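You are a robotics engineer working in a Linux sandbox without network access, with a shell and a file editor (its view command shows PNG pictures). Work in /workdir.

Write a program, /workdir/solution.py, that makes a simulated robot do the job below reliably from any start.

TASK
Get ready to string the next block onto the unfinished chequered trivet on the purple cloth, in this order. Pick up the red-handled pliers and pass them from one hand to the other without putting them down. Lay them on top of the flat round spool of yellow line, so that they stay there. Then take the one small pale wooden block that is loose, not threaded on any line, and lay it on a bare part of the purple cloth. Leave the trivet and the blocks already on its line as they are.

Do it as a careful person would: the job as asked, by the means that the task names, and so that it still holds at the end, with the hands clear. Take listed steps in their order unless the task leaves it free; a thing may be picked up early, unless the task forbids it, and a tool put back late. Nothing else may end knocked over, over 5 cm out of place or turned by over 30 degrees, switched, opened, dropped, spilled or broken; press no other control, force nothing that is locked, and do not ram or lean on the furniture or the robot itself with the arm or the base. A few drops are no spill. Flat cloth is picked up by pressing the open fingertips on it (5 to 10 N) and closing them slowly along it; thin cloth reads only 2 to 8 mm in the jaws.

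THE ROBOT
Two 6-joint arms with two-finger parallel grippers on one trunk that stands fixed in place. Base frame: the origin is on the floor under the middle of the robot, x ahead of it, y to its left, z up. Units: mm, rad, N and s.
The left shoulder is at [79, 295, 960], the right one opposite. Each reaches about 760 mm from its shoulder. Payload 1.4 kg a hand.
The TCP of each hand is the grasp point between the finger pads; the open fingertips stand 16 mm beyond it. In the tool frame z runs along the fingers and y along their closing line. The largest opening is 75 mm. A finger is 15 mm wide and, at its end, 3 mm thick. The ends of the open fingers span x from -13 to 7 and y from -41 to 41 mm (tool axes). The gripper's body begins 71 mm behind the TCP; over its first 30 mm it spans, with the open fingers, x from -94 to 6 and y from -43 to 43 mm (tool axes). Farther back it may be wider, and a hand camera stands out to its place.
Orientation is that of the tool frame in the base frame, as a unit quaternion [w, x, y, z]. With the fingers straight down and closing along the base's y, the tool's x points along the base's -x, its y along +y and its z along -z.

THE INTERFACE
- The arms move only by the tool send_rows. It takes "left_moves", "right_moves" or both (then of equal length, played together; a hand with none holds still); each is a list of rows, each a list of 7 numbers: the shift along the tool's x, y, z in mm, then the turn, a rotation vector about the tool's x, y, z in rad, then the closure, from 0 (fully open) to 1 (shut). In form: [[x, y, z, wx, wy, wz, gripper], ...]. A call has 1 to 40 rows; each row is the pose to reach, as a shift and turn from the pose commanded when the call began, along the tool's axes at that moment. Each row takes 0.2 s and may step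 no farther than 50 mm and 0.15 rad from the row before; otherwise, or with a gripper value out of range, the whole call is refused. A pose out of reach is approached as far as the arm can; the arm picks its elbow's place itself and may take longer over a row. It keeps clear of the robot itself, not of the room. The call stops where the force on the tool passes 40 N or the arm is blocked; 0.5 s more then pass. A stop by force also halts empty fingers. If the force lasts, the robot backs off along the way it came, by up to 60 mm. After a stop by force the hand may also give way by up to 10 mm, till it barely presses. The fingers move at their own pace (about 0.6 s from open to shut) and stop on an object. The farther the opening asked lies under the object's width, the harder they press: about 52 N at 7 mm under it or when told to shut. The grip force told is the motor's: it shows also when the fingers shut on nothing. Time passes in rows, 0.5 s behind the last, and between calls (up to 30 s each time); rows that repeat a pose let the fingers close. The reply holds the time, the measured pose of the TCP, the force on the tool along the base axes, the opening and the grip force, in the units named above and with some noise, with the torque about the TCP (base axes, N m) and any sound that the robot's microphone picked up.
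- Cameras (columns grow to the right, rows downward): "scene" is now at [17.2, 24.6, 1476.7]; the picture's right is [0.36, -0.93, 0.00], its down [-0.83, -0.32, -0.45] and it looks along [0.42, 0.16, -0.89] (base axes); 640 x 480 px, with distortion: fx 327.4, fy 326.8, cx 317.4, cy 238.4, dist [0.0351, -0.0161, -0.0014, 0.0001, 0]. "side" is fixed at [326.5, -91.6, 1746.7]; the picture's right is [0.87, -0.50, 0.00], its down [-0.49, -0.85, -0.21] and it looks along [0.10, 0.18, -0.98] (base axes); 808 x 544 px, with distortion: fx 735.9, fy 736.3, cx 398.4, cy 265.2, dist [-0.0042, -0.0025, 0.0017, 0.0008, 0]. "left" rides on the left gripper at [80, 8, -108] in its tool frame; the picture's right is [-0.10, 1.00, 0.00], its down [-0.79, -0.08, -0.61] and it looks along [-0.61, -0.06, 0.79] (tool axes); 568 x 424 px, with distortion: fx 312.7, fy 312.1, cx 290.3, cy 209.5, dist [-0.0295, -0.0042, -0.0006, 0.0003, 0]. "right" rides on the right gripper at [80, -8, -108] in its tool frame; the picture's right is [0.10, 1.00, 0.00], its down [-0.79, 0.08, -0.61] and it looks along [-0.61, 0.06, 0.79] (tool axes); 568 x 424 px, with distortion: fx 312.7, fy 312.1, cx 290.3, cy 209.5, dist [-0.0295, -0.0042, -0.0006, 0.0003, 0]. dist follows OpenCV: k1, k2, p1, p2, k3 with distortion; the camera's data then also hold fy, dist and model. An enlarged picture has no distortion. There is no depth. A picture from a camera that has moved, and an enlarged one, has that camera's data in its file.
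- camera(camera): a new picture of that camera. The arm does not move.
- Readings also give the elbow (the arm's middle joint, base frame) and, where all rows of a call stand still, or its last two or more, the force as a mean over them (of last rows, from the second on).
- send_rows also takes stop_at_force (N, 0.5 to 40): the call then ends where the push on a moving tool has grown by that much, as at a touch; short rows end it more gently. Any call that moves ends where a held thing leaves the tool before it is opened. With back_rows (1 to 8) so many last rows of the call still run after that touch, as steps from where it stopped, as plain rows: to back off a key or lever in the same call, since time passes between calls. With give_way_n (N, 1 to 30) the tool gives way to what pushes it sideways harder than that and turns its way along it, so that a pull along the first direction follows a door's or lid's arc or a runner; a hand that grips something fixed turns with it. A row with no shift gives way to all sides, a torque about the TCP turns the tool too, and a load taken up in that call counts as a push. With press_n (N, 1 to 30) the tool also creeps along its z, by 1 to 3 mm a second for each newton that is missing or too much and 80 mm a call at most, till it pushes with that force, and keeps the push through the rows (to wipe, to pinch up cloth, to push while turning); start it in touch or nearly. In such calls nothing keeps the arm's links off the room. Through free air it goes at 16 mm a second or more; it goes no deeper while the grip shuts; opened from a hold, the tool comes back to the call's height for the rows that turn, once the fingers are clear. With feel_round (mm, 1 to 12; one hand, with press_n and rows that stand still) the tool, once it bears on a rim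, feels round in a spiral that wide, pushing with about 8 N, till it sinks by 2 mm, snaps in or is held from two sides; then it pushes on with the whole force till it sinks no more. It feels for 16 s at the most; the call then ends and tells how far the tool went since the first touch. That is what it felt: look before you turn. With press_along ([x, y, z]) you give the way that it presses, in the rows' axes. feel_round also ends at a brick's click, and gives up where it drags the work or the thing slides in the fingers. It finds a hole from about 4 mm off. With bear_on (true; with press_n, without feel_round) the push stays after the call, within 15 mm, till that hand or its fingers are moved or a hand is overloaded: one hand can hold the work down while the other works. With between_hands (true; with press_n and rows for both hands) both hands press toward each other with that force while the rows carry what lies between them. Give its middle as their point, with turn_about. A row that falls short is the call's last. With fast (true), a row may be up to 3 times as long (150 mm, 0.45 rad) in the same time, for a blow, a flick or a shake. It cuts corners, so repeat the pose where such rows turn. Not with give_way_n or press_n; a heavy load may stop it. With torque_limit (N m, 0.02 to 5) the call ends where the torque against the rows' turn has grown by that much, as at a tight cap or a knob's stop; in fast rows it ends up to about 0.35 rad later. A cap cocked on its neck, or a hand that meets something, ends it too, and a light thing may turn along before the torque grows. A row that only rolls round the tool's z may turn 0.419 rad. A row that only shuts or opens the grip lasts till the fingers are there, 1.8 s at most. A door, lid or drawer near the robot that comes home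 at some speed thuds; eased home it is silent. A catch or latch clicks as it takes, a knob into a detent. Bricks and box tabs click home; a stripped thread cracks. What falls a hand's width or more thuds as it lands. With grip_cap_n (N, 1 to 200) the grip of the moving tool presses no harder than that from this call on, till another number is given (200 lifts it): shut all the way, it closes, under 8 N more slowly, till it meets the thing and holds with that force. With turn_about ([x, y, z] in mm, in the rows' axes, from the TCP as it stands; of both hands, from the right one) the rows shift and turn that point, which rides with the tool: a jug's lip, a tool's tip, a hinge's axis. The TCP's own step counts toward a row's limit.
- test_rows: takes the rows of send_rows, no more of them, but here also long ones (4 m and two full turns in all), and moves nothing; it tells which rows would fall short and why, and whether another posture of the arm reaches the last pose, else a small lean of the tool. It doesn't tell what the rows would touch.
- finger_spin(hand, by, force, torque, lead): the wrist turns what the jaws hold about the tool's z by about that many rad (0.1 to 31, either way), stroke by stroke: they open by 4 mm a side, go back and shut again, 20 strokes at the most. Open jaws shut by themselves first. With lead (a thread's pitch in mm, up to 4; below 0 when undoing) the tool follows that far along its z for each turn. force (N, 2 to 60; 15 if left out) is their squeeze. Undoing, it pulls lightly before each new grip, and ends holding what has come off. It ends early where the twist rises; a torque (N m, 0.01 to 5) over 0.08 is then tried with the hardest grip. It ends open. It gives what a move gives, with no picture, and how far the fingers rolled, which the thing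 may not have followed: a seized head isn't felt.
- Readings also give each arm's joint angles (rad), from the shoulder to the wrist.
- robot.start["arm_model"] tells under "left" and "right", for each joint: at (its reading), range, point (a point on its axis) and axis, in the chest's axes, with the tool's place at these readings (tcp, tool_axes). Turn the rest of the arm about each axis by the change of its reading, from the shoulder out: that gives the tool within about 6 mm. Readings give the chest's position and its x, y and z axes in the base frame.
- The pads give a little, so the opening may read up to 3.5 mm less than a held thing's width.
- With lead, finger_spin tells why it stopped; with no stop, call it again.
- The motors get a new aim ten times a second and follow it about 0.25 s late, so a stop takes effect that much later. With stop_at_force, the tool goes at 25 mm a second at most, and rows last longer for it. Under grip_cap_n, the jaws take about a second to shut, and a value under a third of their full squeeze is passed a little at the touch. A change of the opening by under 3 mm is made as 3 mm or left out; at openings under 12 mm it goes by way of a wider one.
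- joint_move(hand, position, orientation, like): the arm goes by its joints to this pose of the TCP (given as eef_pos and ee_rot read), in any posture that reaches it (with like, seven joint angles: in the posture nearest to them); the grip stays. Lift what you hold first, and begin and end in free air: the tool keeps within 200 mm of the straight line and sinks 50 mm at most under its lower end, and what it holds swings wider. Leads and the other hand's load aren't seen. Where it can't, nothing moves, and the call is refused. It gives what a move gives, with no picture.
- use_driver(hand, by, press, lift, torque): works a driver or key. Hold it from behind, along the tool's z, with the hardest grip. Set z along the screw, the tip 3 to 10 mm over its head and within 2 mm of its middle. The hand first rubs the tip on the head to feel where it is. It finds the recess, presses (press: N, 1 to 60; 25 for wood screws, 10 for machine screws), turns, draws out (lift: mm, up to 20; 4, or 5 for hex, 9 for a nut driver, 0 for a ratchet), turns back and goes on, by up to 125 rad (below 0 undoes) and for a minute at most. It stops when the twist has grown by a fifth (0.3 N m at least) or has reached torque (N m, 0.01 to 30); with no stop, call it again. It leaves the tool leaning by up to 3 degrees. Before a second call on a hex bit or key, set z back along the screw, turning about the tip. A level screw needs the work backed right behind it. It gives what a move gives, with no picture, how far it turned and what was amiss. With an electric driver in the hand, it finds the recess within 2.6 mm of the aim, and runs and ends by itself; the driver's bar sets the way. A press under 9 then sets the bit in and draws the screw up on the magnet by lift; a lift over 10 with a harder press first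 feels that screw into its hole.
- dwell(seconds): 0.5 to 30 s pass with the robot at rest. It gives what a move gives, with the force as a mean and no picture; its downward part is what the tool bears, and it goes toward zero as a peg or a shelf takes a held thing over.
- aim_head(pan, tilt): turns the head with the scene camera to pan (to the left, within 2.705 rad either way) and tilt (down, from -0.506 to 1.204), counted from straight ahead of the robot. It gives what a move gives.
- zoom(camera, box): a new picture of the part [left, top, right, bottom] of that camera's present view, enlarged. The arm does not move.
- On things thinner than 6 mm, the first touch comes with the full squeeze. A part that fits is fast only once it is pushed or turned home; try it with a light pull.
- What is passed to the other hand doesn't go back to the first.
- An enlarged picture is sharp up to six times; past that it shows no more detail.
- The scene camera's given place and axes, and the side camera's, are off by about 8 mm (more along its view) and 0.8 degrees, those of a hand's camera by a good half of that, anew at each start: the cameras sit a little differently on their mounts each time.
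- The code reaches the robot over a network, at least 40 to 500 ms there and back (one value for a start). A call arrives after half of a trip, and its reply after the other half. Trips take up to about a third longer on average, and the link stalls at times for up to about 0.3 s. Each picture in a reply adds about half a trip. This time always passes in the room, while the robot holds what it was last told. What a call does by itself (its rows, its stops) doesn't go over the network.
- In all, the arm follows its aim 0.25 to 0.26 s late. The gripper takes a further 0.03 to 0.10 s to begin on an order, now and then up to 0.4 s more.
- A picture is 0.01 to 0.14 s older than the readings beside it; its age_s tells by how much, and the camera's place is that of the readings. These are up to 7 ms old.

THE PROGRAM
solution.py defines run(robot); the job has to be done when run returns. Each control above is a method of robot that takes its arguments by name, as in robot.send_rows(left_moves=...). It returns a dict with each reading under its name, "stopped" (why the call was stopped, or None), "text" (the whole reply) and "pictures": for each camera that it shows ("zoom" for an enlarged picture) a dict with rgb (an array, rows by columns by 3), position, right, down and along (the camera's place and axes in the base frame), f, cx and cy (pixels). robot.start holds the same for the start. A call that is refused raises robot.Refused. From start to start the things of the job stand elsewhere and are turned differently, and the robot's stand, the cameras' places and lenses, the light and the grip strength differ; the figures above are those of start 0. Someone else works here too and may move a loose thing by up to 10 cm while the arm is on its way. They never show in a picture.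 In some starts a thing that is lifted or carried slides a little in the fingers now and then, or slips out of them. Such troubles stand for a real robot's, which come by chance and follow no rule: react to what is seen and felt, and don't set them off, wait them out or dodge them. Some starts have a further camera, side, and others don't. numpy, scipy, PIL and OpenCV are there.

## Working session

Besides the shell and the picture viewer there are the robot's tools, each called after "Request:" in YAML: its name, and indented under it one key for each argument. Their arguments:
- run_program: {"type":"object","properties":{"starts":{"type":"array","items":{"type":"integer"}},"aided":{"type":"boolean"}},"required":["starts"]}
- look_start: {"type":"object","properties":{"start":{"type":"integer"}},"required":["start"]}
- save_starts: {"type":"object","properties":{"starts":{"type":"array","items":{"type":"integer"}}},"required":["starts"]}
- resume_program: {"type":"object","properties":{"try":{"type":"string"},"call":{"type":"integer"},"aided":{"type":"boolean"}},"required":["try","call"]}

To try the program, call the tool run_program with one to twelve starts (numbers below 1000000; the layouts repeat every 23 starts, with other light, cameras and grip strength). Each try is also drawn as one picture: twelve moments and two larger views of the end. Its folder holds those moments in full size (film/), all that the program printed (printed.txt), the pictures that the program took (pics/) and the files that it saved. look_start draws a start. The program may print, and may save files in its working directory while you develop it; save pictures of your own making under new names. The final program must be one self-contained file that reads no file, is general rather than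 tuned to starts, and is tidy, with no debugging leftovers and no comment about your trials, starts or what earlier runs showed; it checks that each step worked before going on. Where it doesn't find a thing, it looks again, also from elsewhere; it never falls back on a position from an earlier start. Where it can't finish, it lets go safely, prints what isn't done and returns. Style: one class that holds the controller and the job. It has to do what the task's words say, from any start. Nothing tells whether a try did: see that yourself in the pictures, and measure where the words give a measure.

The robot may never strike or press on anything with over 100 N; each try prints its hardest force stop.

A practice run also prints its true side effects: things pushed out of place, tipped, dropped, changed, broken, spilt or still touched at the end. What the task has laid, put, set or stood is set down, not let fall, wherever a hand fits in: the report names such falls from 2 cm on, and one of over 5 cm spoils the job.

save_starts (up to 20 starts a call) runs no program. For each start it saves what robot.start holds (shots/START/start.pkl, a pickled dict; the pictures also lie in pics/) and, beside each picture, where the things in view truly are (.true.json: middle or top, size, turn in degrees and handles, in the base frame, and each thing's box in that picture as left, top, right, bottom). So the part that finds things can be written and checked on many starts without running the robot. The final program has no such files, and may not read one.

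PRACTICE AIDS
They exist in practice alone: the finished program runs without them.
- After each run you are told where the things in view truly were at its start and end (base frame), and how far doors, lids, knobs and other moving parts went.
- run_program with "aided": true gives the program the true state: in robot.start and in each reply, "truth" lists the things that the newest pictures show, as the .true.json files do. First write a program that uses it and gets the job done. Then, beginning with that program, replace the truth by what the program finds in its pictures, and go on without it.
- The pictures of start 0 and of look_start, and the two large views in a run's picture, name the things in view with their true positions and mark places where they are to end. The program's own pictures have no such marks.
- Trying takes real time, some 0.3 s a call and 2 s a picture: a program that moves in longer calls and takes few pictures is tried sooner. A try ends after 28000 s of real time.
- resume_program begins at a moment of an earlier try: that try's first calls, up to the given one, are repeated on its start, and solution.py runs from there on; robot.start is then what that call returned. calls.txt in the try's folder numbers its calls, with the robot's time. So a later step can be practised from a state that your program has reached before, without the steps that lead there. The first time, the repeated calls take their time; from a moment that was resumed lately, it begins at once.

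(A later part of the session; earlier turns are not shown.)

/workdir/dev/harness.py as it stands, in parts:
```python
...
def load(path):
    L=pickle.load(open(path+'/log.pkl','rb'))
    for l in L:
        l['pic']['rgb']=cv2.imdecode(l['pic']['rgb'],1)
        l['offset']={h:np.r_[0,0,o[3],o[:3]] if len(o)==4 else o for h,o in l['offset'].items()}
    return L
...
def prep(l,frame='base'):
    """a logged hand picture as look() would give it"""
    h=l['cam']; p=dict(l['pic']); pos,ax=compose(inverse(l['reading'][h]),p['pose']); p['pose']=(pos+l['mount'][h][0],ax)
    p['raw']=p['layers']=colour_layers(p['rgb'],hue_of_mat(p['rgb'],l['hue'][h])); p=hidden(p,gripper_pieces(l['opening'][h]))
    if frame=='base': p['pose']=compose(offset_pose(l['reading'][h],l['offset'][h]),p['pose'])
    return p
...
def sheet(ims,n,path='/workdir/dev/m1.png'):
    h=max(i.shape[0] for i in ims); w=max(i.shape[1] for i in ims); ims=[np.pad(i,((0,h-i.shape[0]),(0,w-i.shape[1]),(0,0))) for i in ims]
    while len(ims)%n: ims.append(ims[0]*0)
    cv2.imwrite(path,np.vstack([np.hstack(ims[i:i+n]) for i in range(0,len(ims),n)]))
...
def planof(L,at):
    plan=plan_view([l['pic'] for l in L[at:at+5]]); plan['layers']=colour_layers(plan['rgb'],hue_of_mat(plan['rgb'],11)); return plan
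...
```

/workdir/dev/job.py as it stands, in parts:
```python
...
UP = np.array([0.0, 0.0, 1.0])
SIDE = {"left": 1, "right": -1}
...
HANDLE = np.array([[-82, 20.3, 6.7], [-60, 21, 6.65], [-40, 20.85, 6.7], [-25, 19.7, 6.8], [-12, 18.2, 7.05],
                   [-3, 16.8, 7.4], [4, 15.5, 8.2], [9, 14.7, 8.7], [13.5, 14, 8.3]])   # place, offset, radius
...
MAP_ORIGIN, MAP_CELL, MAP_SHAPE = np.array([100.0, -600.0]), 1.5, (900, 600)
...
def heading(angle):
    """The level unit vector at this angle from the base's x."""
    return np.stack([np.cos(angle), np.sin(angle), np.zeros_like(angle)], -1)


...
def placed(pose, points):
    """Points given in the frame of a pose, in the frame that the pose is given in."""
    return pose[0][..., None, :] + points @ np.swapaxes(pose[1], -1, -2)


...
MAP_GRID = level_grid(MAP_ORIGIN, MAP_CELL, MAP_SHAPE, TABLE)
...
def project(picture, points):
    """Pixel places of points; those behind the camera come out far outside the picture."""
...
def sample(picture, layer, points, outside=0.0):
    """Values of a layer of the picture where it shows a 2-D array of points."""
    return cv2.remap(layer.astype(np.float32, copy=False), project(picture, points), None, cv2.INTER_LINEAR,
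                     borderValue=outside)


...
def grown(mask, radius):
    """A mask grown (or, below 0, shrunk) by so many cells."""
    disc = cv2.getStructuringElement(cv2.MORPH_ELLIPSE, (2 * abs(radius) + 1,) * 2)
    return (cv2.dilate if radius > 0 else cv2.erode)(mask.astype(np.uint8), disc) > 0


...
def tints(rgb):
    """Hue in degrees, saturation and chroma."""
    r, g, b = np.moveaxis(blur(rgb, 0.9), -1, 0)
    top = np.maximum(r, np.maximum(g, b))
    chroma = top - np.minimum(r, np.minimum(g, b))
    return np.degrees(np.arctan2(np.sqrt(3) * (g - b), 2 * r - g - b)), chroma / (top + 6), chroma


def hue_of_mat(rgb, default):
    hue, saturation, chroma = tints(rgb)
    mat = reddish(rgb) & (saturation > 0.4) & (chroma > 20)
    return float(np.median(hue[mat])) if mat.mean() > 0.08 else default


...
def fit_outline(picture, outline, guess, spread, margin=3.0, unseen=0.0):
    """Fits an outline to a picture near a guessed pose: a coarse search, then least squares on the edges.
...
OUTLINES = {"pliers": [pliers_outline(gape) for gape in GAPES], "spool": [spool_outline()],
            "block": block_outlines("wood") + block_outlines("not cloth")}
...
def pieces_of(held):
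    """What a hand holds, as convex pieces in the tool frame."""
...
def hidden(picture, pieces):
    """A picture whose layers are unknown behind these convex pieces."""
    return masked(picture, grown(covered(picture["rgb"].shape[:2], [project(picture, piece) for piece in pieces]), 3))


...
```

```bash
cd /workdir; cut -c1-260 runs/021_start117/dbg.txt | head -30
```

```text
   9.6   move l [130. 530. 961.] err [-0.1  0.2  0.7] [0.  0.  0.1] trim [ 0. -0. -0.] op 75.0 
  14.9   move r [ 289. -361.  959.] err [-0.9 -0.6 -1.1] [-0.1  0.2 -0.1] trim [0. 0. 1.] op 75.0 
  16.3  survey #2 {'pliers': '[286.8 327.8 768. ]@121', 'spool': '[601.  -63.3 782. ]@60', 'block': '[660.  122.6 764. ]@41', 'cloth': '[592. 129. 762.]@0'} yaw 44.2 {'pliers': False, 'block': False} 0.80/1.00 0.08/1.00 0.06/1.00 0.73/1.00 0.73/1.00 0.39/1.00 
  16.3  > pass_pliers
  16.3   = pliers_grasp left (1.2, [263.5 367.  777.5] z(121,23) x[ 0.47 -0.79 -0.38], 55.0)
  16.3   = taking right (1.2, [-27.1   0.    4.9] z(0,28) x[-0.88  0.   -0.47])
  16.3   = pliers_grasp right (9.3, [311.8 282.3 776.3] z(106,45) x[ 0.2  -0.68 -0.71], 75.0)
  16.3   = taking left (4.2, [-45.1   0.    4.9] z(0,28) x[-0.88  0.   -0.47])
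  16.3   > pick_up left pliers pliers_grasp 200
  16.3    = pliers_grasp left (1.2, [263.5 367.  777.5] z(121,23) x[ 0.47 -0.79 -0.38], 55.0)
  30.9    grip l (55.0) 54.9 0.1
  41.5    move l [270. 355. 846.] err [-0.1 -0.4 -0.3] [-0.1  0.1 -0.1] trim [ 0.  0. -0.] op 54.9 
  41.5    sight #7 l pliers [286.8 327.8 768. ]@121 0.95/0.49 off [19.  6.  3.] [-0.3 -0.6  1.9] true [277.0, 325.0, 768.0]@122
  41.5    = pliers_grasp left (3.6, [310.  289.4 776.9] z(-59,8) x[ 0.51 -0.85  0.13], 75.0)
  43.7    grip l (75.0) 75.0 0.1
  48.0    move l [306. 294. 846.] err [-1.1  0.2 -1.1] [ 0.2  0.1 -0.1] trim [ 1. -0.  0.] op 75.0 
  48.0    sight #8 l pliers [290.4 325.4 768. ]@121 0.89/1.00 off [19.  6.  4.] [-1.2  0.7  1.3] true [277.0, 325.0, 768.0]@122
  48.0    = pliers_grasp left (3.1, [268.  365.1 780.8] z(137,23) x[ 0.43 -0.82 -0.38], 55.0)
  50.4    grip l (55.0) 54.9 0.1
  54.7    move l [278. 355. 849.] err [-0.   0.1 -0.2] [ 0.  -0.1  0.5] trim [ 1. -0.  0.] op 54.9 
  54.7    sight #9 l pliers [285.1 328.3 768. ]@121 0.94/0.50 off [19.  6.  3.] [-0.3 -0.8  1.7] true [277.0, 325.0, 768.0]@122
  54.7    = pliers_grasp left (3.6, [308.2 289.8 776.9] z(-59,8) x[ 0.51 -0.85  0.13], 75.0)
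  57.0    grip l (75.0) 75.0 0.1
  61.6    move l [306. 294. 846.] err [ 0.1 -0.2 -0.4] [0.1 0.3 0. ] trim [1. 0. 1.] op 75.0 
  61.6    sight #10 l pliers [290.  325.8 768. ]@121 0.90/1.00 off [19.  6.  4.] [-1.1  0.7  1.4] true [277.0, 325.0, 768.0]@122
  61.6    = pliers_grasp left (3.1, [267.6 365.5 780.8] z(137,23) x[ 0.43 -0.82 -0.38], 55.0)
  63.8    grip l (55.0) 54.9 0.2
  68.2    move l [279. 354. 849.] err [ 0.8 -1.4  0.1] [-0.3 -0.5  0.1] trim [0. 1. 1.] op 54.9 
  68.2    sight #11 l pliers [285.  328.1 768. ]@121 0.96/0.50 off [19.  6.  3.] [-0.3 -0.7  1.6] true [277.0, 325.0, 768.0]@122
  68.2    = pliers_grasp left (3.6, [308.  289.6 776.9] z(-59,8) x[ 0.51 -0.85  0.13], 75.0)
```

```bash
cd /workdir; cat dev/show.py; grep "sight #18 \|sight #24 \|sight #66 " runs/021_start106/dbg.txt | cut -c1-330; python dev/show.py 021_106 18 24 66 s0
```

```text
"""show.py RUN idx... : logged pictures with their fits; sN: survey N"""
import sys; sys.path.insert(0,'/workdir/dev')
from harness import *
import glob
ims=[]; L=None
for a in sys.argv[1:]:
    if '_' in a: run='/workdir/runs/'+a.replace('_','_start') if 'start' not in a else '/workdir/runs/'+a; L=load(run); continue
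    if a[0]=='s':
        m=pickle.load(open(run+'/maps.pkl','rb'))[int(a[1:])]; p=planof(L,m['at']); im=(255*(p['rgb'][...,::-1]/255.)**.75).astype(np.uint8).copy()
        for k,c in (('table',(255,255,0)),('clutter',(255,0,0)),('bare',(0,255,255)),('trivet',(255,255,255))):
            cv2.drawContours(im,cv2.findContours(np.unpackbits(m[k]).reshape(MAP_SHAPE),1,1)[0],-1,c,1)
        for k,v in m['places'].items():
            if v and k in OUTLINES: draw(p,OUTLINES[k][0],v,im)
            elif v: cv2.circle(im,tuple(map(int,cells(v[0]))),3,(0,255,0),-1)
        ims.append(im[190:790,:520]); continue
    l=L[int(a)]; p=dict(l['pic']); im=(255*(p['rgb'][...,::-1]/255.)**.75).astype(np.uint8).copy()
    for pose,o,r,g in l['fits']: draw(dict(p,pose=pose),o,r[0],im,col=(0,255,0) if r[1]>.5 else (255,200,0))
    cv2.putText(im,a+' '+' '.join('%.2f'%f[2][1] for f in l['fits']),(4,16),0,.5,(255,255,255),1); ims.append(im)
sheet(ims,min(len(ims),3 if len(ims)!=4 else 2))
 152.2    sight #18 r spool None 0.85/0.80 0.86/0.80 0.86/0.80 0.86/0.80 0.86/0.67 0.81/0.63 0.85/0.80 0.86/0.80 0.86/0.80 0.85/0.80 0.86/0.80 0.85/0.80 0.29/0.44 0.30/0.42 0.18/0.21 0.10/0.30 off [ -1. -16.  -5.] [ 1.  -0.   1.7] true [407.0, -93.0, 771.0]@-126
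 166.4    sight #24 r spool None 0.92/0.80 0.92/0.80 0.92/0.80 0.92/0.80 0.92/0.80 0.91/0.80 0.92/0.80 0.92/0.80 0.92/0.80 0.92/0.80 0.92/0.80 0.92/0.80 0.32/0.39 0.32/0.42 0.18/0.27 0.32/0.40 off [ -1. -16.  -6.] [1.4 0.  2.1] true [407.0, -93.0, 771.0]@-126
 260.7    sight #66 r spool None 0.95/0.78 0.95/0.78 0.94/0.78 0.94/0.78 0.95/0.78 0.95/0.78 0.95/0.78 0.95/0.78 0.95/0.78 0.95/0.78 0.94/0.78 0.95/0.78 0.31/0.42 0.31/0.42 0.31/0.41 0.15/0.28 off [ -1. -16. -16.] [ 3.3 -0.9  2.2] true [407.0, -93.0, 771.0]@-126
```

View /workdir/dev/m1.png

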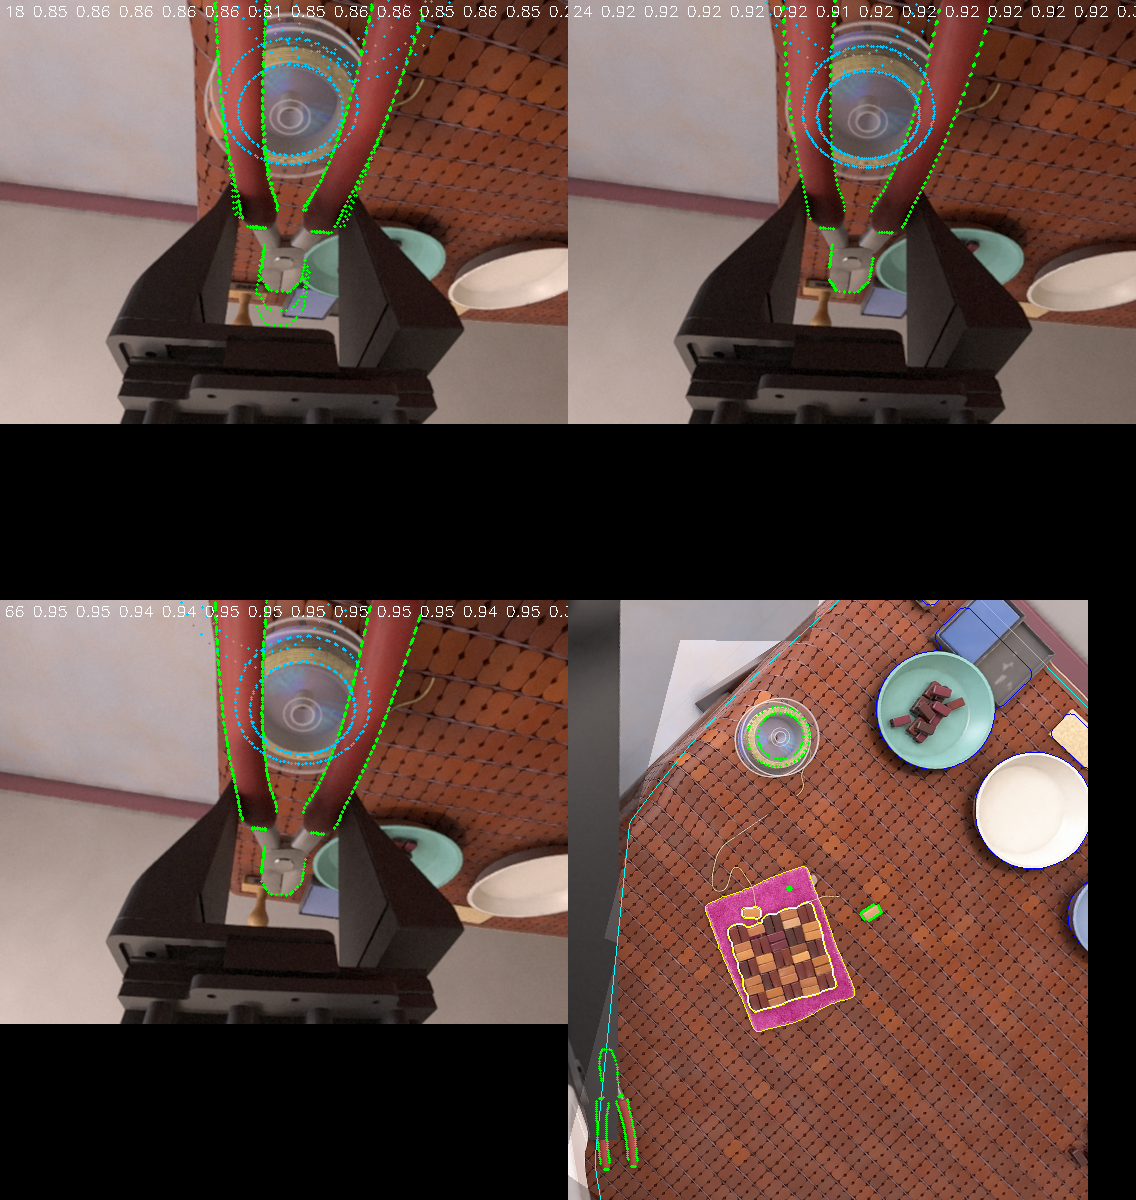

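```bash
cd /workdir; grep -h "sight.* spool" runs/021_start1*/dbg.txt runs/019*/dbg.txt | sed -E 's/ off.*//; s/.*(sight #[0-9]+ . spool)(.*@-?[0-9]+| None).* ([0-9.\/-]+)$/\3/' | tr '\n' ' '; cat > dev/t20.py <<'E'
import sys,glob; sys.path.insert(0,'/workdir/dev')
from harness import *
ims=[]
for d in sorted(glob.glob('/workdir/runs/021*')):
    L=load(d)
    ls=[l for l in L if l['cam'] in SIDE and 'lay_pliers/put_down' in l['tag'] and l['places']['spool']][:1]
    for l in ls:
        p=prep(l); h=l['cam']; p=hidden(dict(p,pose=prep(l,'tool')['pose']),pieces_of(l['held'][h]))|{'pose':p['pose']}
        r=job.fit_outline(p,OUTLINES['spool'][0],l['places']['spool'],[14,14,0,0,0,0])
        hue,sat,chroma=tints(p['rgb']); out=heading(np.arange(96)*np.pi/48)
        def ring(rad,z): 
            P=(r[0][0]+rad*out+z*UP)[None]; ok=np.isfinite(sample(p,p['layers']['line'],P,np.nan))
            return [np.percentile(sample(p,x,P)[ok],[25,75]).round(2 if x is sat else 0) for x in(hue-l['hue'][h],sat,chroma)]
        print(d[-3:],'mat hue %.1f/%.1f'%(l['hue'][h],hue_of_mat(p['rgb'],0)),'%.2f/%.2f'%r[1:],'ring',*ring(38,-3),'disc',*ring(27,0))
        c=project(p,r[0][0]).astype(int); 
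        def crop(a): return np.pad(a,((120,120),(120,120),(0,0)))[c[1]+10:c[1]+230,c[0]+10:c[0]+230]
        ims+=[crop(p['rgb'][...,::-1]),crop(np.dstack([np.nan_to_num(p['layers']['line'],nan=0.2)*255]*3).astype(np.uint8))]
sheet(ims,6)
E
python dev/t20.py
```

```text
0.10/0.30 0.32/0.40 0.21/0.27 0.19/0.23 0.36/0.44 0.31/0.42 0.20/0.22 0.18/0.21 0.15/0.28 0.74/0.44 0.65/0.32 0.65/0.23 1.00/0.70 0.67/0.46 0.51/0.36 0.76/0.28 0.54/0.24 0.81/0.60 0.79/0.39 0.44/0.29 0.93/0.83 0.85/0.65 0.66/0.44 0.14/0.34 0.93/0.85 0.81/0.57 0.82/0.40 0.64/0.27 0.93/0.84 0.68/0.48 0.09/0.59 0.17/0.40 0.90/0.84 0.85/0.56 0.82/0.38 0.17/0.45 0.90/0.85 0.73/0.56 0.06/0.70 0.16/0.35 0.88/0.84 0.91/0.56 0.76/0.38 0.13/0.43 0.78/0.84 0.99/0.30 0.99/0.67 0.98/0.68 0.99/0.67 0.90/0.28 0.98/0.67 0.98/0.67 1.00/0.67 0.50/0.58 0.05/0.66 0.54/0.34 0.97/0.84 0.68/0.57 0.21/0.41 0.64/0.27 0.06/0.82 0.82/0.52 0.66/0.35 0.11/0.43 0.95/0.85 1.00/0.26 0.98/0.66 0.99/0.66 0.99/0.67 0.54/0.60 0.23/0.43 0.02/0.45 0.51/0.55 0.11/0.48 0.06/0.65 0.50/0.57 0.08/0.56 0.08/0.47 0.52/0.54 0.25/0.43 0.05/0.61 0.54/0.56 0.11/0.52 0.08/0.53 0.90/0.84 0.06/0.74 0.12/0.56 0.11/0.53 0.96/0.84 106 mat hue 11.1/11.0 0.30/0.44 ring [25. 26.] [0.42 0.45] [50. 69.] disc [-61.  -3.] [0.14 0.2 ] [12. 17.]
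107 mat hue 13.5/13.5 0.71/0.42 ring [25. 30.] [0.28 0.43] [38. 65.] disc [-43.  18.] [0.08 0.15] [ 8. 19.]
108 mat hue 10.9/11.0 0.69/0.48 ring [32. 32.] [0.37 0.39] [74. 82.] disc [-73.   7.] [0.11 0.15] [13. 27.]
109 mat hue 12.6/12.6 0.82/0.58 ring [31. 32.] [0.43 0.45] [60. 65.] disc [-58.  19.] [0.13 0.21] [12. 25.]
110 mat hue 12.8/13.0 0.86/0.61 ring [34. 36.] [0.33 0.39] [41. 55.] disc [-82.  27.] [0.08 0.12] [ 6. 13.]
111 mat hue 12.6/12.5 0.85/0.57 ring [31. 32.] [0.4  0.44] [55. 59.] disc [-136.   18.] [0.17 0.22] [17. 25.]
112 mat hue 10.8/10.8 0.67/0.49 ring [23. 32.] [0.28 0.43] [32. 61.] disc [-117.    3.] [0.11 0.16] [ 7. 14.]
113 mat hue 11.9/12.1 0.89/0.57 ring [38. 40.] [0.27 0.35] [41. 51.] disc [-144.   27.] [0.08 0.29] [ 9. 29.]
114 mat hue 11.0/11.7 0.71/0.55 ring [29. 35.] [0.28 0.38] [35. 52.] disc [-138.   10.] [0.1  0.22] [ 8. 19.]
115 mat hue 12.3/12.4 0.91/0.51 ring [31. 35.] [0.34 0.41] [43. 63.] disc [-144.    3.] [0.08 0.16] [ 7. 13.]
116 mat hue 11.4/11.5 0.99/0.30 ring [32. 33.] [0.41 0.42] [61. 70.] disc [-150.    6.] [0.11 0.2 ] [10. 20.]
```

View /workdir/dev/m1.png

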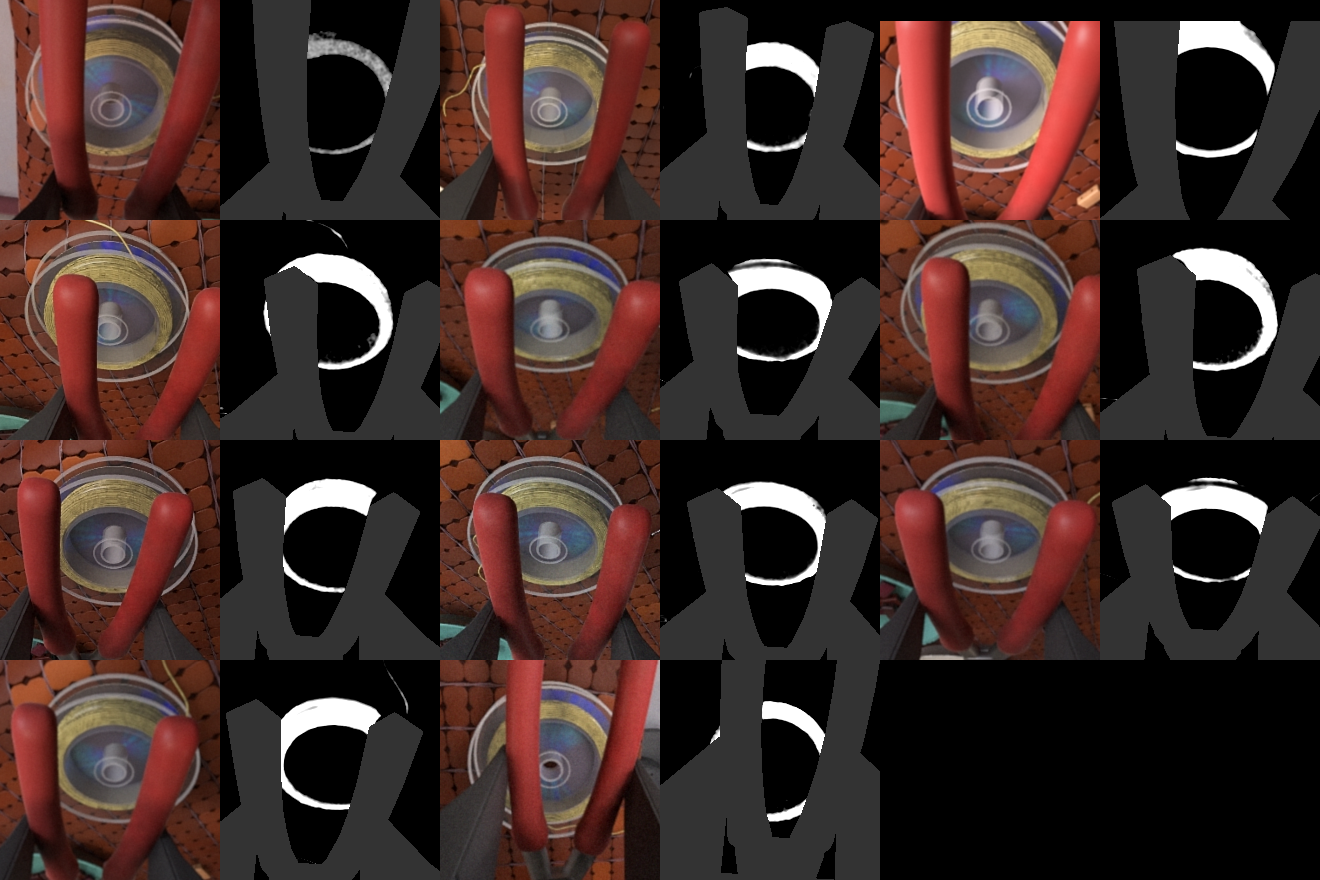

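```bash
cd /workdir; cat > dev/t21.py <<'E'
import sys,glob; sys.path.insert(0,'/workdir/dev')
from harness import *
from multiprocessing import Pool
def one(d):
    try: L=load(d)
    except Exception: return []
    out=[]; maps=pickle.load(open(d+'/maps.pkl','rb'))
    def stats(cam,name,p,mh,P):
        hue,sat,chroma=tints(p['rgb']); P=P[None]; ok=np.isfinite(sample(p,p['layers']['line'],P,np.nan))
        if ok.sum()>4: out.append((d[-12:],cam,name,*[np.median(sample(p,x,P)[ok]) for x in(hue-mh,sat,chroma)]))
    o=heading(np.arange(96)*np.pi/48)
    PTS={'spool':38*o-3*UP,'block':np.array([[x,y,4.] for x in(-7,-3,0,3,7) for y in(-2,0,2)]),'pliers':np.array([[u,s*np.interp(u,HANDLE[:,0],HANDLE[:,1]),4] for u in np.arange(-70,5,3.) for s in(-1,1)])}
    m=maps[0]; p=planof(L,m['at']); mh=hue_of_mat(p['rgb'],11)
    for n,P in PTS.items():
        if m['places'][n]: stats('scene',n,p,mh,placed(m['places'][n],P))
    bare=np.unpackbits(m['bare']).reshape(MAP_SHAPE)>0; B=MAP_GRID[grown(bare,-3)][::20]; stats('scene','cloth',p,mh,B)
    for l,nx in zip(L,L[1:]):
        if l['cam'] in SIDE and ('put_down' in l['tag'] or 'pick_up' in l['tag']):
            p=prep(l); h=l['cam']
            if l['held'][h]: p=hidden(dict(p,pose=prep(l,'tool')['pose']),pieces_of(l['held'][h]))|{'pose':p['pose']}
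            mh=hue_of_mat(p['rgb'],11) if not l['held'][h] or l['held'][h][0]=='block' else l['hue'][h]
            for pose,ol,r,g in l['fits']:
                n={'line':'spool','wood':'block','handle':'pliers'}.get(ol[0][0])
                if n and r[1]>(.25 if n=='spool' else .7) and 755<r[0][0][2]<800 and r[2]>.3: stats(h,n,dict(p,pose=pose),mh,placed(r[0],PTS[n])); break
            if 'lay_block/put_down' in l['tag'] and l['places'].get('cloth'): stats(h,'cloth',p,mh,l['places']['cloth'][0]+np.array([[x,y,0] for x in range(-12,13,4) for y in range(-12,13,4)]))
    return out
if __name__=='__main__':
    R=sum(Pool(4).map(one,sorted(glob.glob('/workdir/runs/01[4-9]*')+glob.glob('/workdir/runs/02[1-9]*'))),[])
    pickle.dump(R,open('/workdir/dev/tints.pkl','wb'))
    for n in('spool','block','pliers','cloth'):
        for cams in(('scene',),('left','right')):
            K={}
            for r in R:
                if r[2]==n and r[1] in cams: K.setdefault(r[:2],[]).append(r[3:])
            A=np.array([np.median(v,0) for v in K.values()])
            print(n,cams[0],len(A),'hue',np.percentile(A[:,0],[0,5,50,95,100]).round(1),'sat',np.percentile(A[:,1],[0,50,100]),'chroma',np.percentile(A[:,2],[0,50,100]).round())
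E
nproc; time python dev/t21.py
```

```text
2
spool scene 35 hue [27.3 27.4 31.3 35.6 37. ] sat [0.29 0.4  0.47] chroma [44. 66. 90.]
spool left 28 hue [24.7 26.4 31.8 35.4 38.5] sat [0.27 0.4  0.45] chroma [34. 52. 81.]
block scene 35 hue [10.8 11.3 12.7 14.1 14.4] sat [0.45 0.52 0.57] chroma [ 75. 103. 129.]
block left 27 hue [ 9.   9.8 11.1 12.4 12.8] sat [0.41 0.5  0.56] chroma [ 54.  82. 118.]
pliers scene 34 hue [-9.9 -9.7 -9.  -8.1 -7.7] sat [0.29 0.65 0.69] chroma [ 18. 101. 134.]
pliers left 34 hue [-10.   -9.7  -8.5  -7.6  -2.4] sat [0.58 0.64 0.73] chroma [ 24.  96. 122.]
cloth scene 35 hue [-48.  -47.9 -42.9 -38.9 -37.5] sat [0.71 0.73 0.75] chroma [ 96. 117. 151.]
cloth left 29 hue [-48.2 -47.7 -42.8 -38.6 -37.4] sat [0.7  0.72 0.74] chroma [ 88. 109. 149.]
real	1m4.155s
user	1m59.791s
sys	0m4.552s
```

```bash
cd /workdir; for r in 107 110 112 114 108; do echo == $r; grep -n -E "pick_up|descend|ODD|line |None .*true|survey #|< close_in|put_down|grip [lr] \(0" runs/021_start$r/dbg.txt | sed -E "s/  +/ /g; s/\[ /[/g; s/( [0-9.-]+\/[0-9.]+){3,}/ ../g; s/np\.//g; s/'//g; s/ x\[[^]]*\]//g" | cut -c1-140 | grep -v "> put_down"; done
```

```text
== 107
3: 13.8 survey #2 {pliers: [592.6 312.6 768. ]@-18, spool: [496.6 -167.6 782. ]@70, block: [616. -189.3 764. ]@98, cloth: [496. -9. 762.]@0}
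11: 13.8 > pick_up left pliers pliers_grasp 200
18: 43.7 sight #8 l pliers None .. off [0. 8. -1.] [0.4 -2.5 -1. ] true [541.0, 347.0, 768.0]@-64
19: 43.7 = descend left False
21: 57.0 < pick_up False
25: 67.5 survey #9 {pliers: [552.2 358.9 768. ]@-71, spool: [496.7 -167.6 782. ]@80, block: [615.9 -189.5 764. ]@95, cloth: [496. -9. 762.]@
32: 67.5 > pick_up left pliers pliers_grasp 200
43: 128.6 grip l (0, 200) 25.2 54.4
46: 132.4 < pick_up True
58: 202.0 grip r (0) 52.2 54.0
59: 202.0 < close_in [-22.1 0.3 6.3] z(-173,6) ..
87: 255.5 < put_down [488.1 -168.7 801.5] z(174,175)
90: 265.2 survey #30 {pliers: [487.6 -167.5 790. ]@1, spool: [495.8 -168.6 782. ]@80, block: [616. -189.8 764. ]@96, cloth: [496. -9. 762.]@
95: 265.2 > pick_up right block block_grasp 25
107: 298.1 grip r (0, 25) 25.2 21.1
109: 301.9 < pick_up True
126: 330.5 < put_down [498.4 -6.9 764.5] z(-144,179)
128: 339.4 survey #45 {pliers: [487.5 -167.5 790. ]@1, spool: [495.8 -168.6 782. ]@80, block: [495.2 -7.9 764. ]@97, cloth: [496. -9. 762.]@
== 110
3: 14.9 survey #2 {pliers: [233.2 477.2 768. ]@39, spool: [544.6 -22.1 782. ]@170, block: [725.4 111.7 764. ]@121, cloth: [550. 166.5 762. ]
9: 14.9 > pick_up left pliers pliers_grasp 200
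16: 37.3 sight #8 l pliers None .. off [11. 7. -4.] [-1.6 -2.9 -2.3] true [241.0, 382.0, 768.0]@27
17: 37.3 = descend left False
19: 49.1 < pick_up False
23: 54.9 survey #9 {pliers: [246.5 406.5 768. ]@17, spool: [544.6 -22.2 782. ]@170, block: [725.4 111.7 764. ]@121, cloth: [550. 166.5 762. 
28: 54.9 > pick_up left pliers pliers_grasp 200
39: 103.2 grip l (0, 200) 23.9 52.8
42: 105.6 < pick_up True
54: 172.4 grip r (0) 53.4 53.9
55: 172.4 < close_in [-22.4 1.3 16.4] z(179,28) ..
83: 238.8 < put_down [542.3 -22.6 797.7] z(-133,179)
86: 249.5 survey #30 {pliers: [542.3 -21.2 790. ]@29, spool: [548.1 -20.3 782. ]@-10, block: [725.4 111.6 764. ]@121, cloth: [550. 166.5 762
95: 260.5 grip l (0.0) 0.0 41.9
110: 295.9 > pick_up left block block_grasp 25
122: 323.7 grip l (0, 25) 25.1 22.0
124: 327.3 < pick_up True
141: 352.8 < put_down [552.2 166.1 766.4] z(166,180)
143: 363.8 survey #50 {pliers: [542.3 -21.3 790. ]@29, spool: [548.1 -20.3 782. ]@-60, block: [557.8 165.7 764. ]@90, cloth: [550. 166.5 762
== 112
3: 15.2 survey #2 {pliers: [337.5 372. 768. ]@156, spool: [572.7 -87.1 782. ]@0, block: [729.5 154.1 764. ]@-100, cloth: [590.5 136.5 762. ]
9: 15.2 > pick_up left pliers pliers_grasp 200
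21: 58.2 grip l (0, 200) 22.8 52.9
24: 61.7 < pick_up True
36: 127.5 grip r (0) 53.0 53.2
37: 127.5 < close_in [-22.9 -1.5 14.9] z(-180,21) ..
65: 203.7 < put_down [566.1 -87.6 796.6] z(160,179)
68: 213.1 survey #23 {pliers: [569.2 -90.4 790. ]@9, spool: [572.7 -87.1 782. ]@0, block: [732. 154.6 764. ]@76, cloth: [590.5 136.5 762. ]@
77: 222.7 grip l (0.0) 0.0 36.2
92: 253.6 > pick_up left block block_grasp 25
104: 283.8 grip l (0, 25) 0.0 0.0
107: 289.1 < pick_up False
112: 289.1 > pick_up left block block_grasp 25
123: 310.0 grip l (0, 25) 24.4 20.8
125: 313.5 < pick_up True
142: 338.3 < put_down [589.8 139.3 766.7] z(68,180)
144: 350.5 survey #47 {pliers: [569.2 -90.4 790. ]@9, spool: [572.7 -87.1 782. ]@0, block: [591.1 142.3 764. ]@59, cloth: [590.5 136.5 762. 
== 114
3: 15.1 survey #2 {pliers: [206.2 429.9 768. ]@-21, spool: [577.4 -33.9 782. ]@60, block: [530.2 50.4 764. ]@-12, cloth: [536.5 148.5 762. ]
11: 15.1 > pick_up left pliers pliers_grasp 200
23: 52.2 grip l (0, 200) 23.7 50.2
24: 54.5 ODD False stopped in row 8 (left hand): the held thing left the tool; the commanded pose is now the measured one [stopped in row 8 
26: 54.5 = line left False
27: 54.5 < pick_up False
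32: 65.7 survey #11 {pliers: [214.2 427.7 768. ]@-23, spool: [577.3 -33.9 782. ]@60, block: [530. 50.5 764. ]@-12, cloth: [536.5 148.5 762. 
39: 65.7 > pick_up left pliers pliers_grasp 200
51: 104.9 grip l (0, 200) 24.1 50.5
54: 107.4 < pick_up True
66: 172.9 grip r (0) 53.6 49.8
67: 172.9 < close_in [-22.6 3.4 17.2] z(179,28) ..
95: 242.6 < put_down [568.8 -38.4 793.3]@20
98: 252.7 survey #32 {pliers: [568.1 -35.7 790. ]@19, spool: [578.1 -33.9 782. ]@80, block: [530. 50.4 764. ]@-11, cloth: [536.5 148.5 762. 
103: 252.7 > pick_up left block block_grasp 25
115: 285.5 grip l (0, 25) 12.2 18.4
117: 289.4 < pick_up True
134: 315.3 < put_down [537.2 148.2 763.5] z(-163,180)
136: 325.5 survey #47 {pliers: [568.1 -35.7 790. ]@19, spool: [578.1 -33.7 782. ]@-80, block: [536.7 150. 764. ]@-12, cloth: [536.5 148.5 76
== 108
3: 16.1 survey #2 {pliers: [303.3 393.6 768. ]@150, spool: [505.8 -69.1 782. ]@-0, block: [620.4 11.6 764. ]@143, cloth: [506.5 120. 762. ]@
11: 16.1 > pick_up left pliers pliers_grasp 200
19: 57.8 = descend left False
33: 110.1 grip l (0, 200) 55.1 54.7
36: 112.4 < pick_up True
48: 159.5 grip r (0) 48.5 55.1
49: 159.5 < close_in [-1.3 1.3 4.6] z(-180,21) 1.00/0.91
77: 229.3 < put_down [497.1 -71.1 800. ] z(-143,178)
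80: 238.7 survey #26 {pliers: [501.7 -65.6 790. ]@-10, spool: [508.1 -67.2 782. ]@80, block: [620.3 11.7 764. ]@143, cloth: [506.5 120. 762.
85: 238.7 > pick_up left block block_grasp 25
97: 273.8 grip l (0, 25) 12.2 21.6
99: 277.4 < pick_up True
116: 303.4 < put_down [509.3 119.2 763.8] z(123,180)
118: 315.6 survey #41 {pliers: [501.6 -65.6 790. ]@-10, spool: [508.1 -67.3 782. ]@50, block: [505. 121.2 764. ]@144, cloth: [506.5 120. 762
```

```bash
cd /workdir; sed -n 86,125p runs/021_start112/dbg.txt | sed -E "s/  +/ /g; s/\[ /[/g; s/( [0-9.-]+\/[0-9.]+){5,}/ ../g" | cut -c1-170; sed -n 11,33p runs/021_start108/dbg.txt | sed -E "s/  +/ /g; s/\[ /[/g; s/( [0-9.-]+\/[0-9.]+){5,}/ ../g" | cut -c1-170
```

```text
 243.2 sight #31 l block [732.3 158.1 764. ]@75 off [25. 20. -1.] [-0.5 -1.1 0.7] true [715.0, 142.0, 764.0]@-103
 250.2 move l [684. 130. 772.] err [8.1 1.1 10.8] [-0.4 -2.4 0.6] trim [1. 0. 3.] op 0.0 nolearn
 253.6 move l [661. 129. 827.] err [1.3 -0.4 0.7] [0.2 -0.5 -0.1] trim [1. 0. 2.] op 0.0 
 253.6 < pull_block True
 253.6 = block_grasp left (4.0, [667.8 137.1 777.1] z(-17,36) x[-0.77 0.24 -0.59], 47.0)
 253.6 = block_grasp right (inf, [674.9 137.1 777.8] z(-125,20) x[-0.54 -0.77 0.34], 35.0)
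 253.6 > pick_up left block block_grasp 25
 253.6 = block_grasp left (4.0, [667.8 137.1 777.1] z(-17,36) x[-0.77 0.24 -0.59], 47.0)
 259.9 grip l (47.0) 46.8 0.0
 269.8 move l [648. 143. 844.] err [0.8 -0.8 0.7] [-0.2 -0.4 0. ] trim [0. 1. 2.] op 46.8 
 269.8 sight #33 l block [671.9 149.2 764. ]@74 1.00/1.00 off [25. 20. -4.] [0.2 -1.4 1.9] true [657.0, 121.0, 764.0]@-107
 269.8 = block_grasp left (2.6, [666.5 150.7 777.3] z(-16,32) x[-0.81 0.23 -0.53], 47.0)
 273.7 move l [656. 155. 816.] err [0. 1. -0.2] [0.1 0.1 -0.1] trim [0. 0. 2.] op 46.8 
 273.7 sight #34 l block [674. 152.4 764. ]@74 1.00/1.00 off [25. 20. -5.] [0.2 -1.6 1.7] true [657.0, 121.0, 764.0]@-107
 276.7 move l [662. 156. 794.] err [-1.4 0.7 -0.4] [0.2 0.1 0.1] trim [1. -0. 2.] op 46.8 
 276.7 sight #35 l block [674.4 151.8 764. ]@74 0.99/1.00 off [25. 20. -6.] [0.1 -1.5 1.7] true [657.0, 121.0, 764.0]@-107
 280.1 move l [670. 152. 772.] err [1.3 -1.6 1.9] [-0.1 -0.3 -0.1] trim [1. -0. 2.] op 46.8 nolearn
 280.1 sight #36 l block [675.2 149.7 764. ]@76 0.73/1.00 0.54/1.00 0.00/1.00 0.00/1.00 off [25. 20. -6.] [0.1 -1.3 1.5] true [657.0, 121.0, 764.0]@-107
 283.8 grip l (0, 25) 0.0 0.0
 285.0 grip l (47.0) 46.4 0.2
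 289.1 move l [652. 159. 834.] err [-0.9 0.5 -2.3] [0.1 0.1 0.1] trim [1. -0. 3.] op 46.4 
 289.1 < pick_up False
 289.1 < lay_block None
 289.1 > lay_block
 289.1 = block_grasp left (2.7, [669.3 151.2 777.1] z(-14,36) x[-0.78 0.2 -0.59], 47.0)
 289.1 = block_grasp right (inf, [676.4 151.5 777.8] z(-122,20) x[-0.5 -0.8 0.34], 35.0)
 289.1 > pick_up left block block_grasp 25
 289.1 = block_grasp left (2.7, [669.3 151.2 777.1] z(-14,36) x[-0.78 0.2 -0.59], 47.0)
 295.3 move l [649. 156. 844.] err [0.2 -0.8 0.2] [-0.2 0.1 -0.2] trim [1. 0. 3.] op 46.4 
 295.3 sight #37 l block [683.1 162.5 764. ]@62 0.92/1.00 off [25. 20. -5.] [0.2 -1.3 1.7] true [668.0, 134.0, 764.0]@-119
 295.3 = block_grasp left (2.8, [677.7 165.3 777.1] z(-28,36) x[-0.72 0.37 -0.59], 47.0)
 299.9 move l [667. 171. 816.] err [-0.2 0.5 1.1] [-0.1 0. 0.3] trim [1. -0. 3.] op 46.4 
 299.9 sight #38 l block [686.4 166.3 764. ]@61 0.88/1.00 off [25. 20. -4.] [0.3 -1.4 1.8] true [668.0, 134.0, 764.0]@-119
 303.4 move l [677. 171. 798.] err [0.5 -0.5 3.4] [0.1 -0.3 0. ] trim [1. 0. 1.] op 46.4 
 303.4 sight #39 l block [687. 165.9 764. ]@60 0.89/1.00 off [25. 20. -4.] [0.2 -1.4 1.7] true [668.0, 134.0, 764.0]@-119
 307.2 move l [681. 167. 770.] err [-0.8 -1.6 0.2] [-0. -0. -0.2] trim [1. 0. 1.] op 46.4 nolearn
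 307.2 sight #40 l block [685.7 162.9 764. ]@62 0.64/1.00 0.42/1.00 0.00/1.00 0.00/1.00 off [25. 20. -4.] [0.1 -1.4 1.5] true [668.0, 134.0, 764.0]@-119
 310.0 grip l (0, 25) 24.4 20.8
 313.5 move l [668. 176. 824.] err [-0.1 0.7 -3.2] [-0.1 0. -0. ] trim [1. -0. 3.] op 24.4 
 313.5 < pick_up True
 16.1 > pick_up left pliers pliers_grasp 200
 16.1 = pliers_grasp left (3.9, [260.8 418.1 776. ] z(0,0) x[0.71 -0.7 0. ], 55.0)
 44.0 grip l (55.0) 55.1 0.1
 52.5 move l [261. 419. 847.] err [0.4 0.5 0.8] [0.4 0.1 0.1] trim [0. -0. -1.] op 55.1 
 52.5 sight #7 l pliers [303.3 393.6 768. ]@151 .. off [-10. -8. 0.] [1.6 -1.5 -2.3] true [310.0, 410.0, 768.0]@150
 52.5 = pliers_grasp left (2.9, [260.5 417.5 776. ] z(0,0) x[0.72 -0.69 0. ], 55.0)
 57.8 move l [260. 418. 817.] err [-0.7 0.7 0.6] [0.1 -0. 0.2] trim [1. -1. -1.] op 55.1 
 57.8 sight #8 l pliers [235.3 402.5 768. ]@-159 .. off [-10. -8. 0.] [1.3 -1.8 -2.6] true [235.0, 422.0, 768.0]@-153
 57.8 = descend left False
 73.9 move l [260. 418. 896.] err [0.4 -0.3 -0.3] [-0.2 0.2 -0.1] trim [0. -0. -1.] op 55.1 
 73.9 sight #9 l pliers [235. 401.6 768. ]@-156 .. off [-10. -8. -1.] [1.5 -1.7 -2.5] true [235.0, 422.0, 768.0]@-153
 73.9 = pliers_grasp left (12.7, [276.3 419.9 776.9] z(-156,8) x[-0.91 -0.4 0.13], 75.0)
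 78.3 grip l (75.0) 75.1 0.0
 88.7 move l [281. 422. 847.] err [0.8 0.5 0.4] [-0. -0.5 -0.1] trim [-0. -1. -1.] op 75.1 
 88.7 sight #10 l pliers [226.8 395.3 768. ]@-155 .. off [-10. -8. -5.] [1. -3.1 -2.7] true [235.0, 422.0, 768.0]@-153
 88.7 = pliers_grasp left (12.3, [267.7 414.4 776.9] z(-155,8) x[-0.9 -0.42 0.13], 75.0)
 94.0 move l [269. 414. 816.] err [-1.5 -1.6 -0.9] [-0.1 0.3 0.4] trim [1. 0. -0.] op 75.1 
 94.0 sight #11 l pliers [231.1 398.5 768. ]@-156 .. off [-10. -8. -5.] [0.6 -3.4 -2.8] true [235.0, 422.0, 768.0]@-153
 99.7 move l [273. 418. 796.] err [0.1 0.5 0.7] [-0.1 -0.2 -0.1] trim [1. -0. -1.] op 75.1 
 99.7 sight #12 l pliers [232.1 397.4 768. ]@-159 .. off [-10. -8. -4.] [0.4 -3.3 -3. ] true [235.0, 422.0, 768.0]@-153
 105.8 move l [273. 414. 775.] err [-1.2 0.9 5.2] [-0.1 0.3 -0. ] trim [1. -0. -1.] op 74.7 nolearn
 105.8 sight #13 l pliers [230.7 398.6 768. ]@-156 .. off [-10. -8. -4.] [0.2 -3.3 -3. ] true [235.0, 422.0, 768.0]@-153
 110.1 grip l (0, 200) 55.1 54.7
```

```bash
cd /workdir; python dev/show.py 021_112 35 36 40 41; python - <<'E'
import cv2
im=cv2.imread('/workdir/dev/m1.png'); import numpy as np
t=[im[y+60:y+280,x+150:x+430] for y in(0,424) for x in(0,568)]
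cv2.imwrite('/workdir/dev/m1.png',cv2.resize(np.hstack(t),None,fx=1.4,fy=1.4))
E
```

```text
(no output)
```

View /workdir/dev/m1.png

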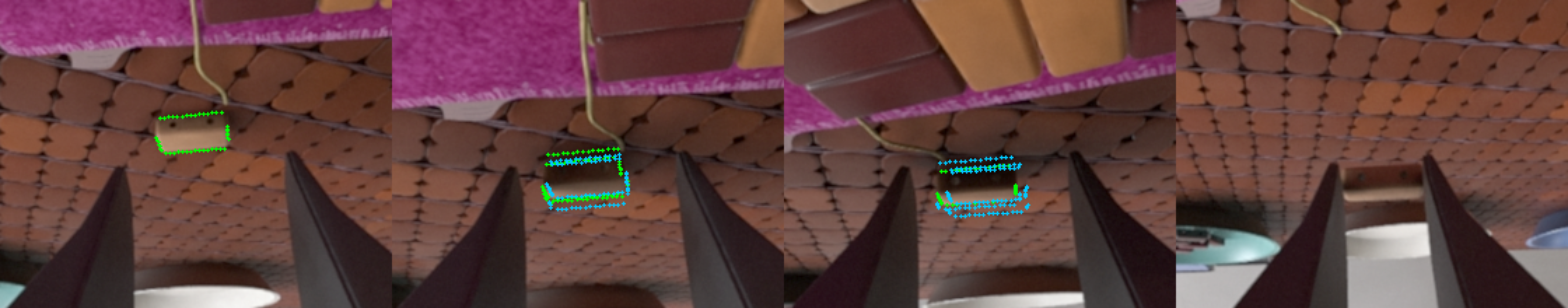

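```bash
cd /workdir; cat > dev/t22.py <<'E'
import re,glob,sys,numpy as np
rows={}
for d in sorted(sum([glob.glob('/workdir/runs/%s*/dbg.txt'%p) for p in sys.argv[1:]],[])):
    ls=open(d).read().split('\n'); ctx=None; prev=None
    for i,l in enumerate(ls):
        m=re.search(r'> (pick_up|put_down) \w+ (\w+)|> (pull_block)',l)
        if m: ctx=m[3] or m[1]+' '+m[2]
        m=re.search(r'= (block_grasp|pliers_grasp|laying|block_pull) .*z\(-?\d+,(\d+)\)',l)
        if m: tilt=int(m[2])
        m=re.search(r'move [lr] \[(.*?)\] err \[(.*?)\]',l)
        if m:
            e=float(m[2].split()[2])
            if 'nolearn' in l and 'sight' in ls[i+1]:
                off=re.search(r'off \[(.*?)\]',ls[i+1])[1].split()[2]
                rows.setdefault(ctx,[]).append((e,tilt,float(off)))
for k,v in rows.items():
    print(k,' '.join('%.1f(%d,%d)'%r for r in sorted(v)))
E
python dev/t22.py 017 019 021
```

```text
pick_up pliers 0.2(8,-15) 1.8(23,-4) 1.9(15,-7) 4.0(15,0) 4.4(8,-4) 4.4(8,-3) 4.5(30,1) 4.7(15,0) 5.2(8,-4) 5.2(8,-2) 5.9(8,-4) 5.9(15,1) 6.3(15,-4) 6.7(15,2) 6.8(15,3) 6.9(8,0) 7.0(15,2) 7.2(8,0) 7.2(15,-3) 7.3(8,0) 8.2(8,1) 8.6(8,6) 9.6(15,2) 10.9(8,4) 15.2(8,10)
pick_up block 0.2(36,-4) 1.9(32,-6) 2.9(28,-3) 3.4(36,-6) 4.3(16,-4) 4.7(40,-5) 4.9(40,0) 5.2(32,-2) 5.4(20,-5) 5.5(32,-12) 5.7(36,3) 6.2(40,0) 6.3(40,-6) 6.5(36,-3) 6.8(36,3) 7.2(24,0) 7.9(28,-7) 8.3(36,-3) 8.4(40,-3) 9.8(28,4) 11.1(24,4) 12.0(32,0)
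put_down cloth 1.4(36,-6) 2.9(36,2) 3.9(28,-3) 4.0(15,-7) 4.1(37,4) 4.2(36,-3) 4.2(41,0) 4.3(20,-6) 4.8(40,-3) 4.9(28,-7) 5.1(33,-1) 5.3(24,0) 5.3(37,-3) 5.3(40,-6) 5.5(33,-2) 5.7(32,-11) 6.0(41,-4) 6.0(41,-1) 6.4(24,-3) 6.4(28,4) 8.2(37,-5)
pull_block 5.1(36,-8) 6.0(44,-1) 6.5(44,10) 6.9(44,-2) 7.1(48,-1) 8.1(44,-17) 8.4(44,8) 10.0(48,-9)
```

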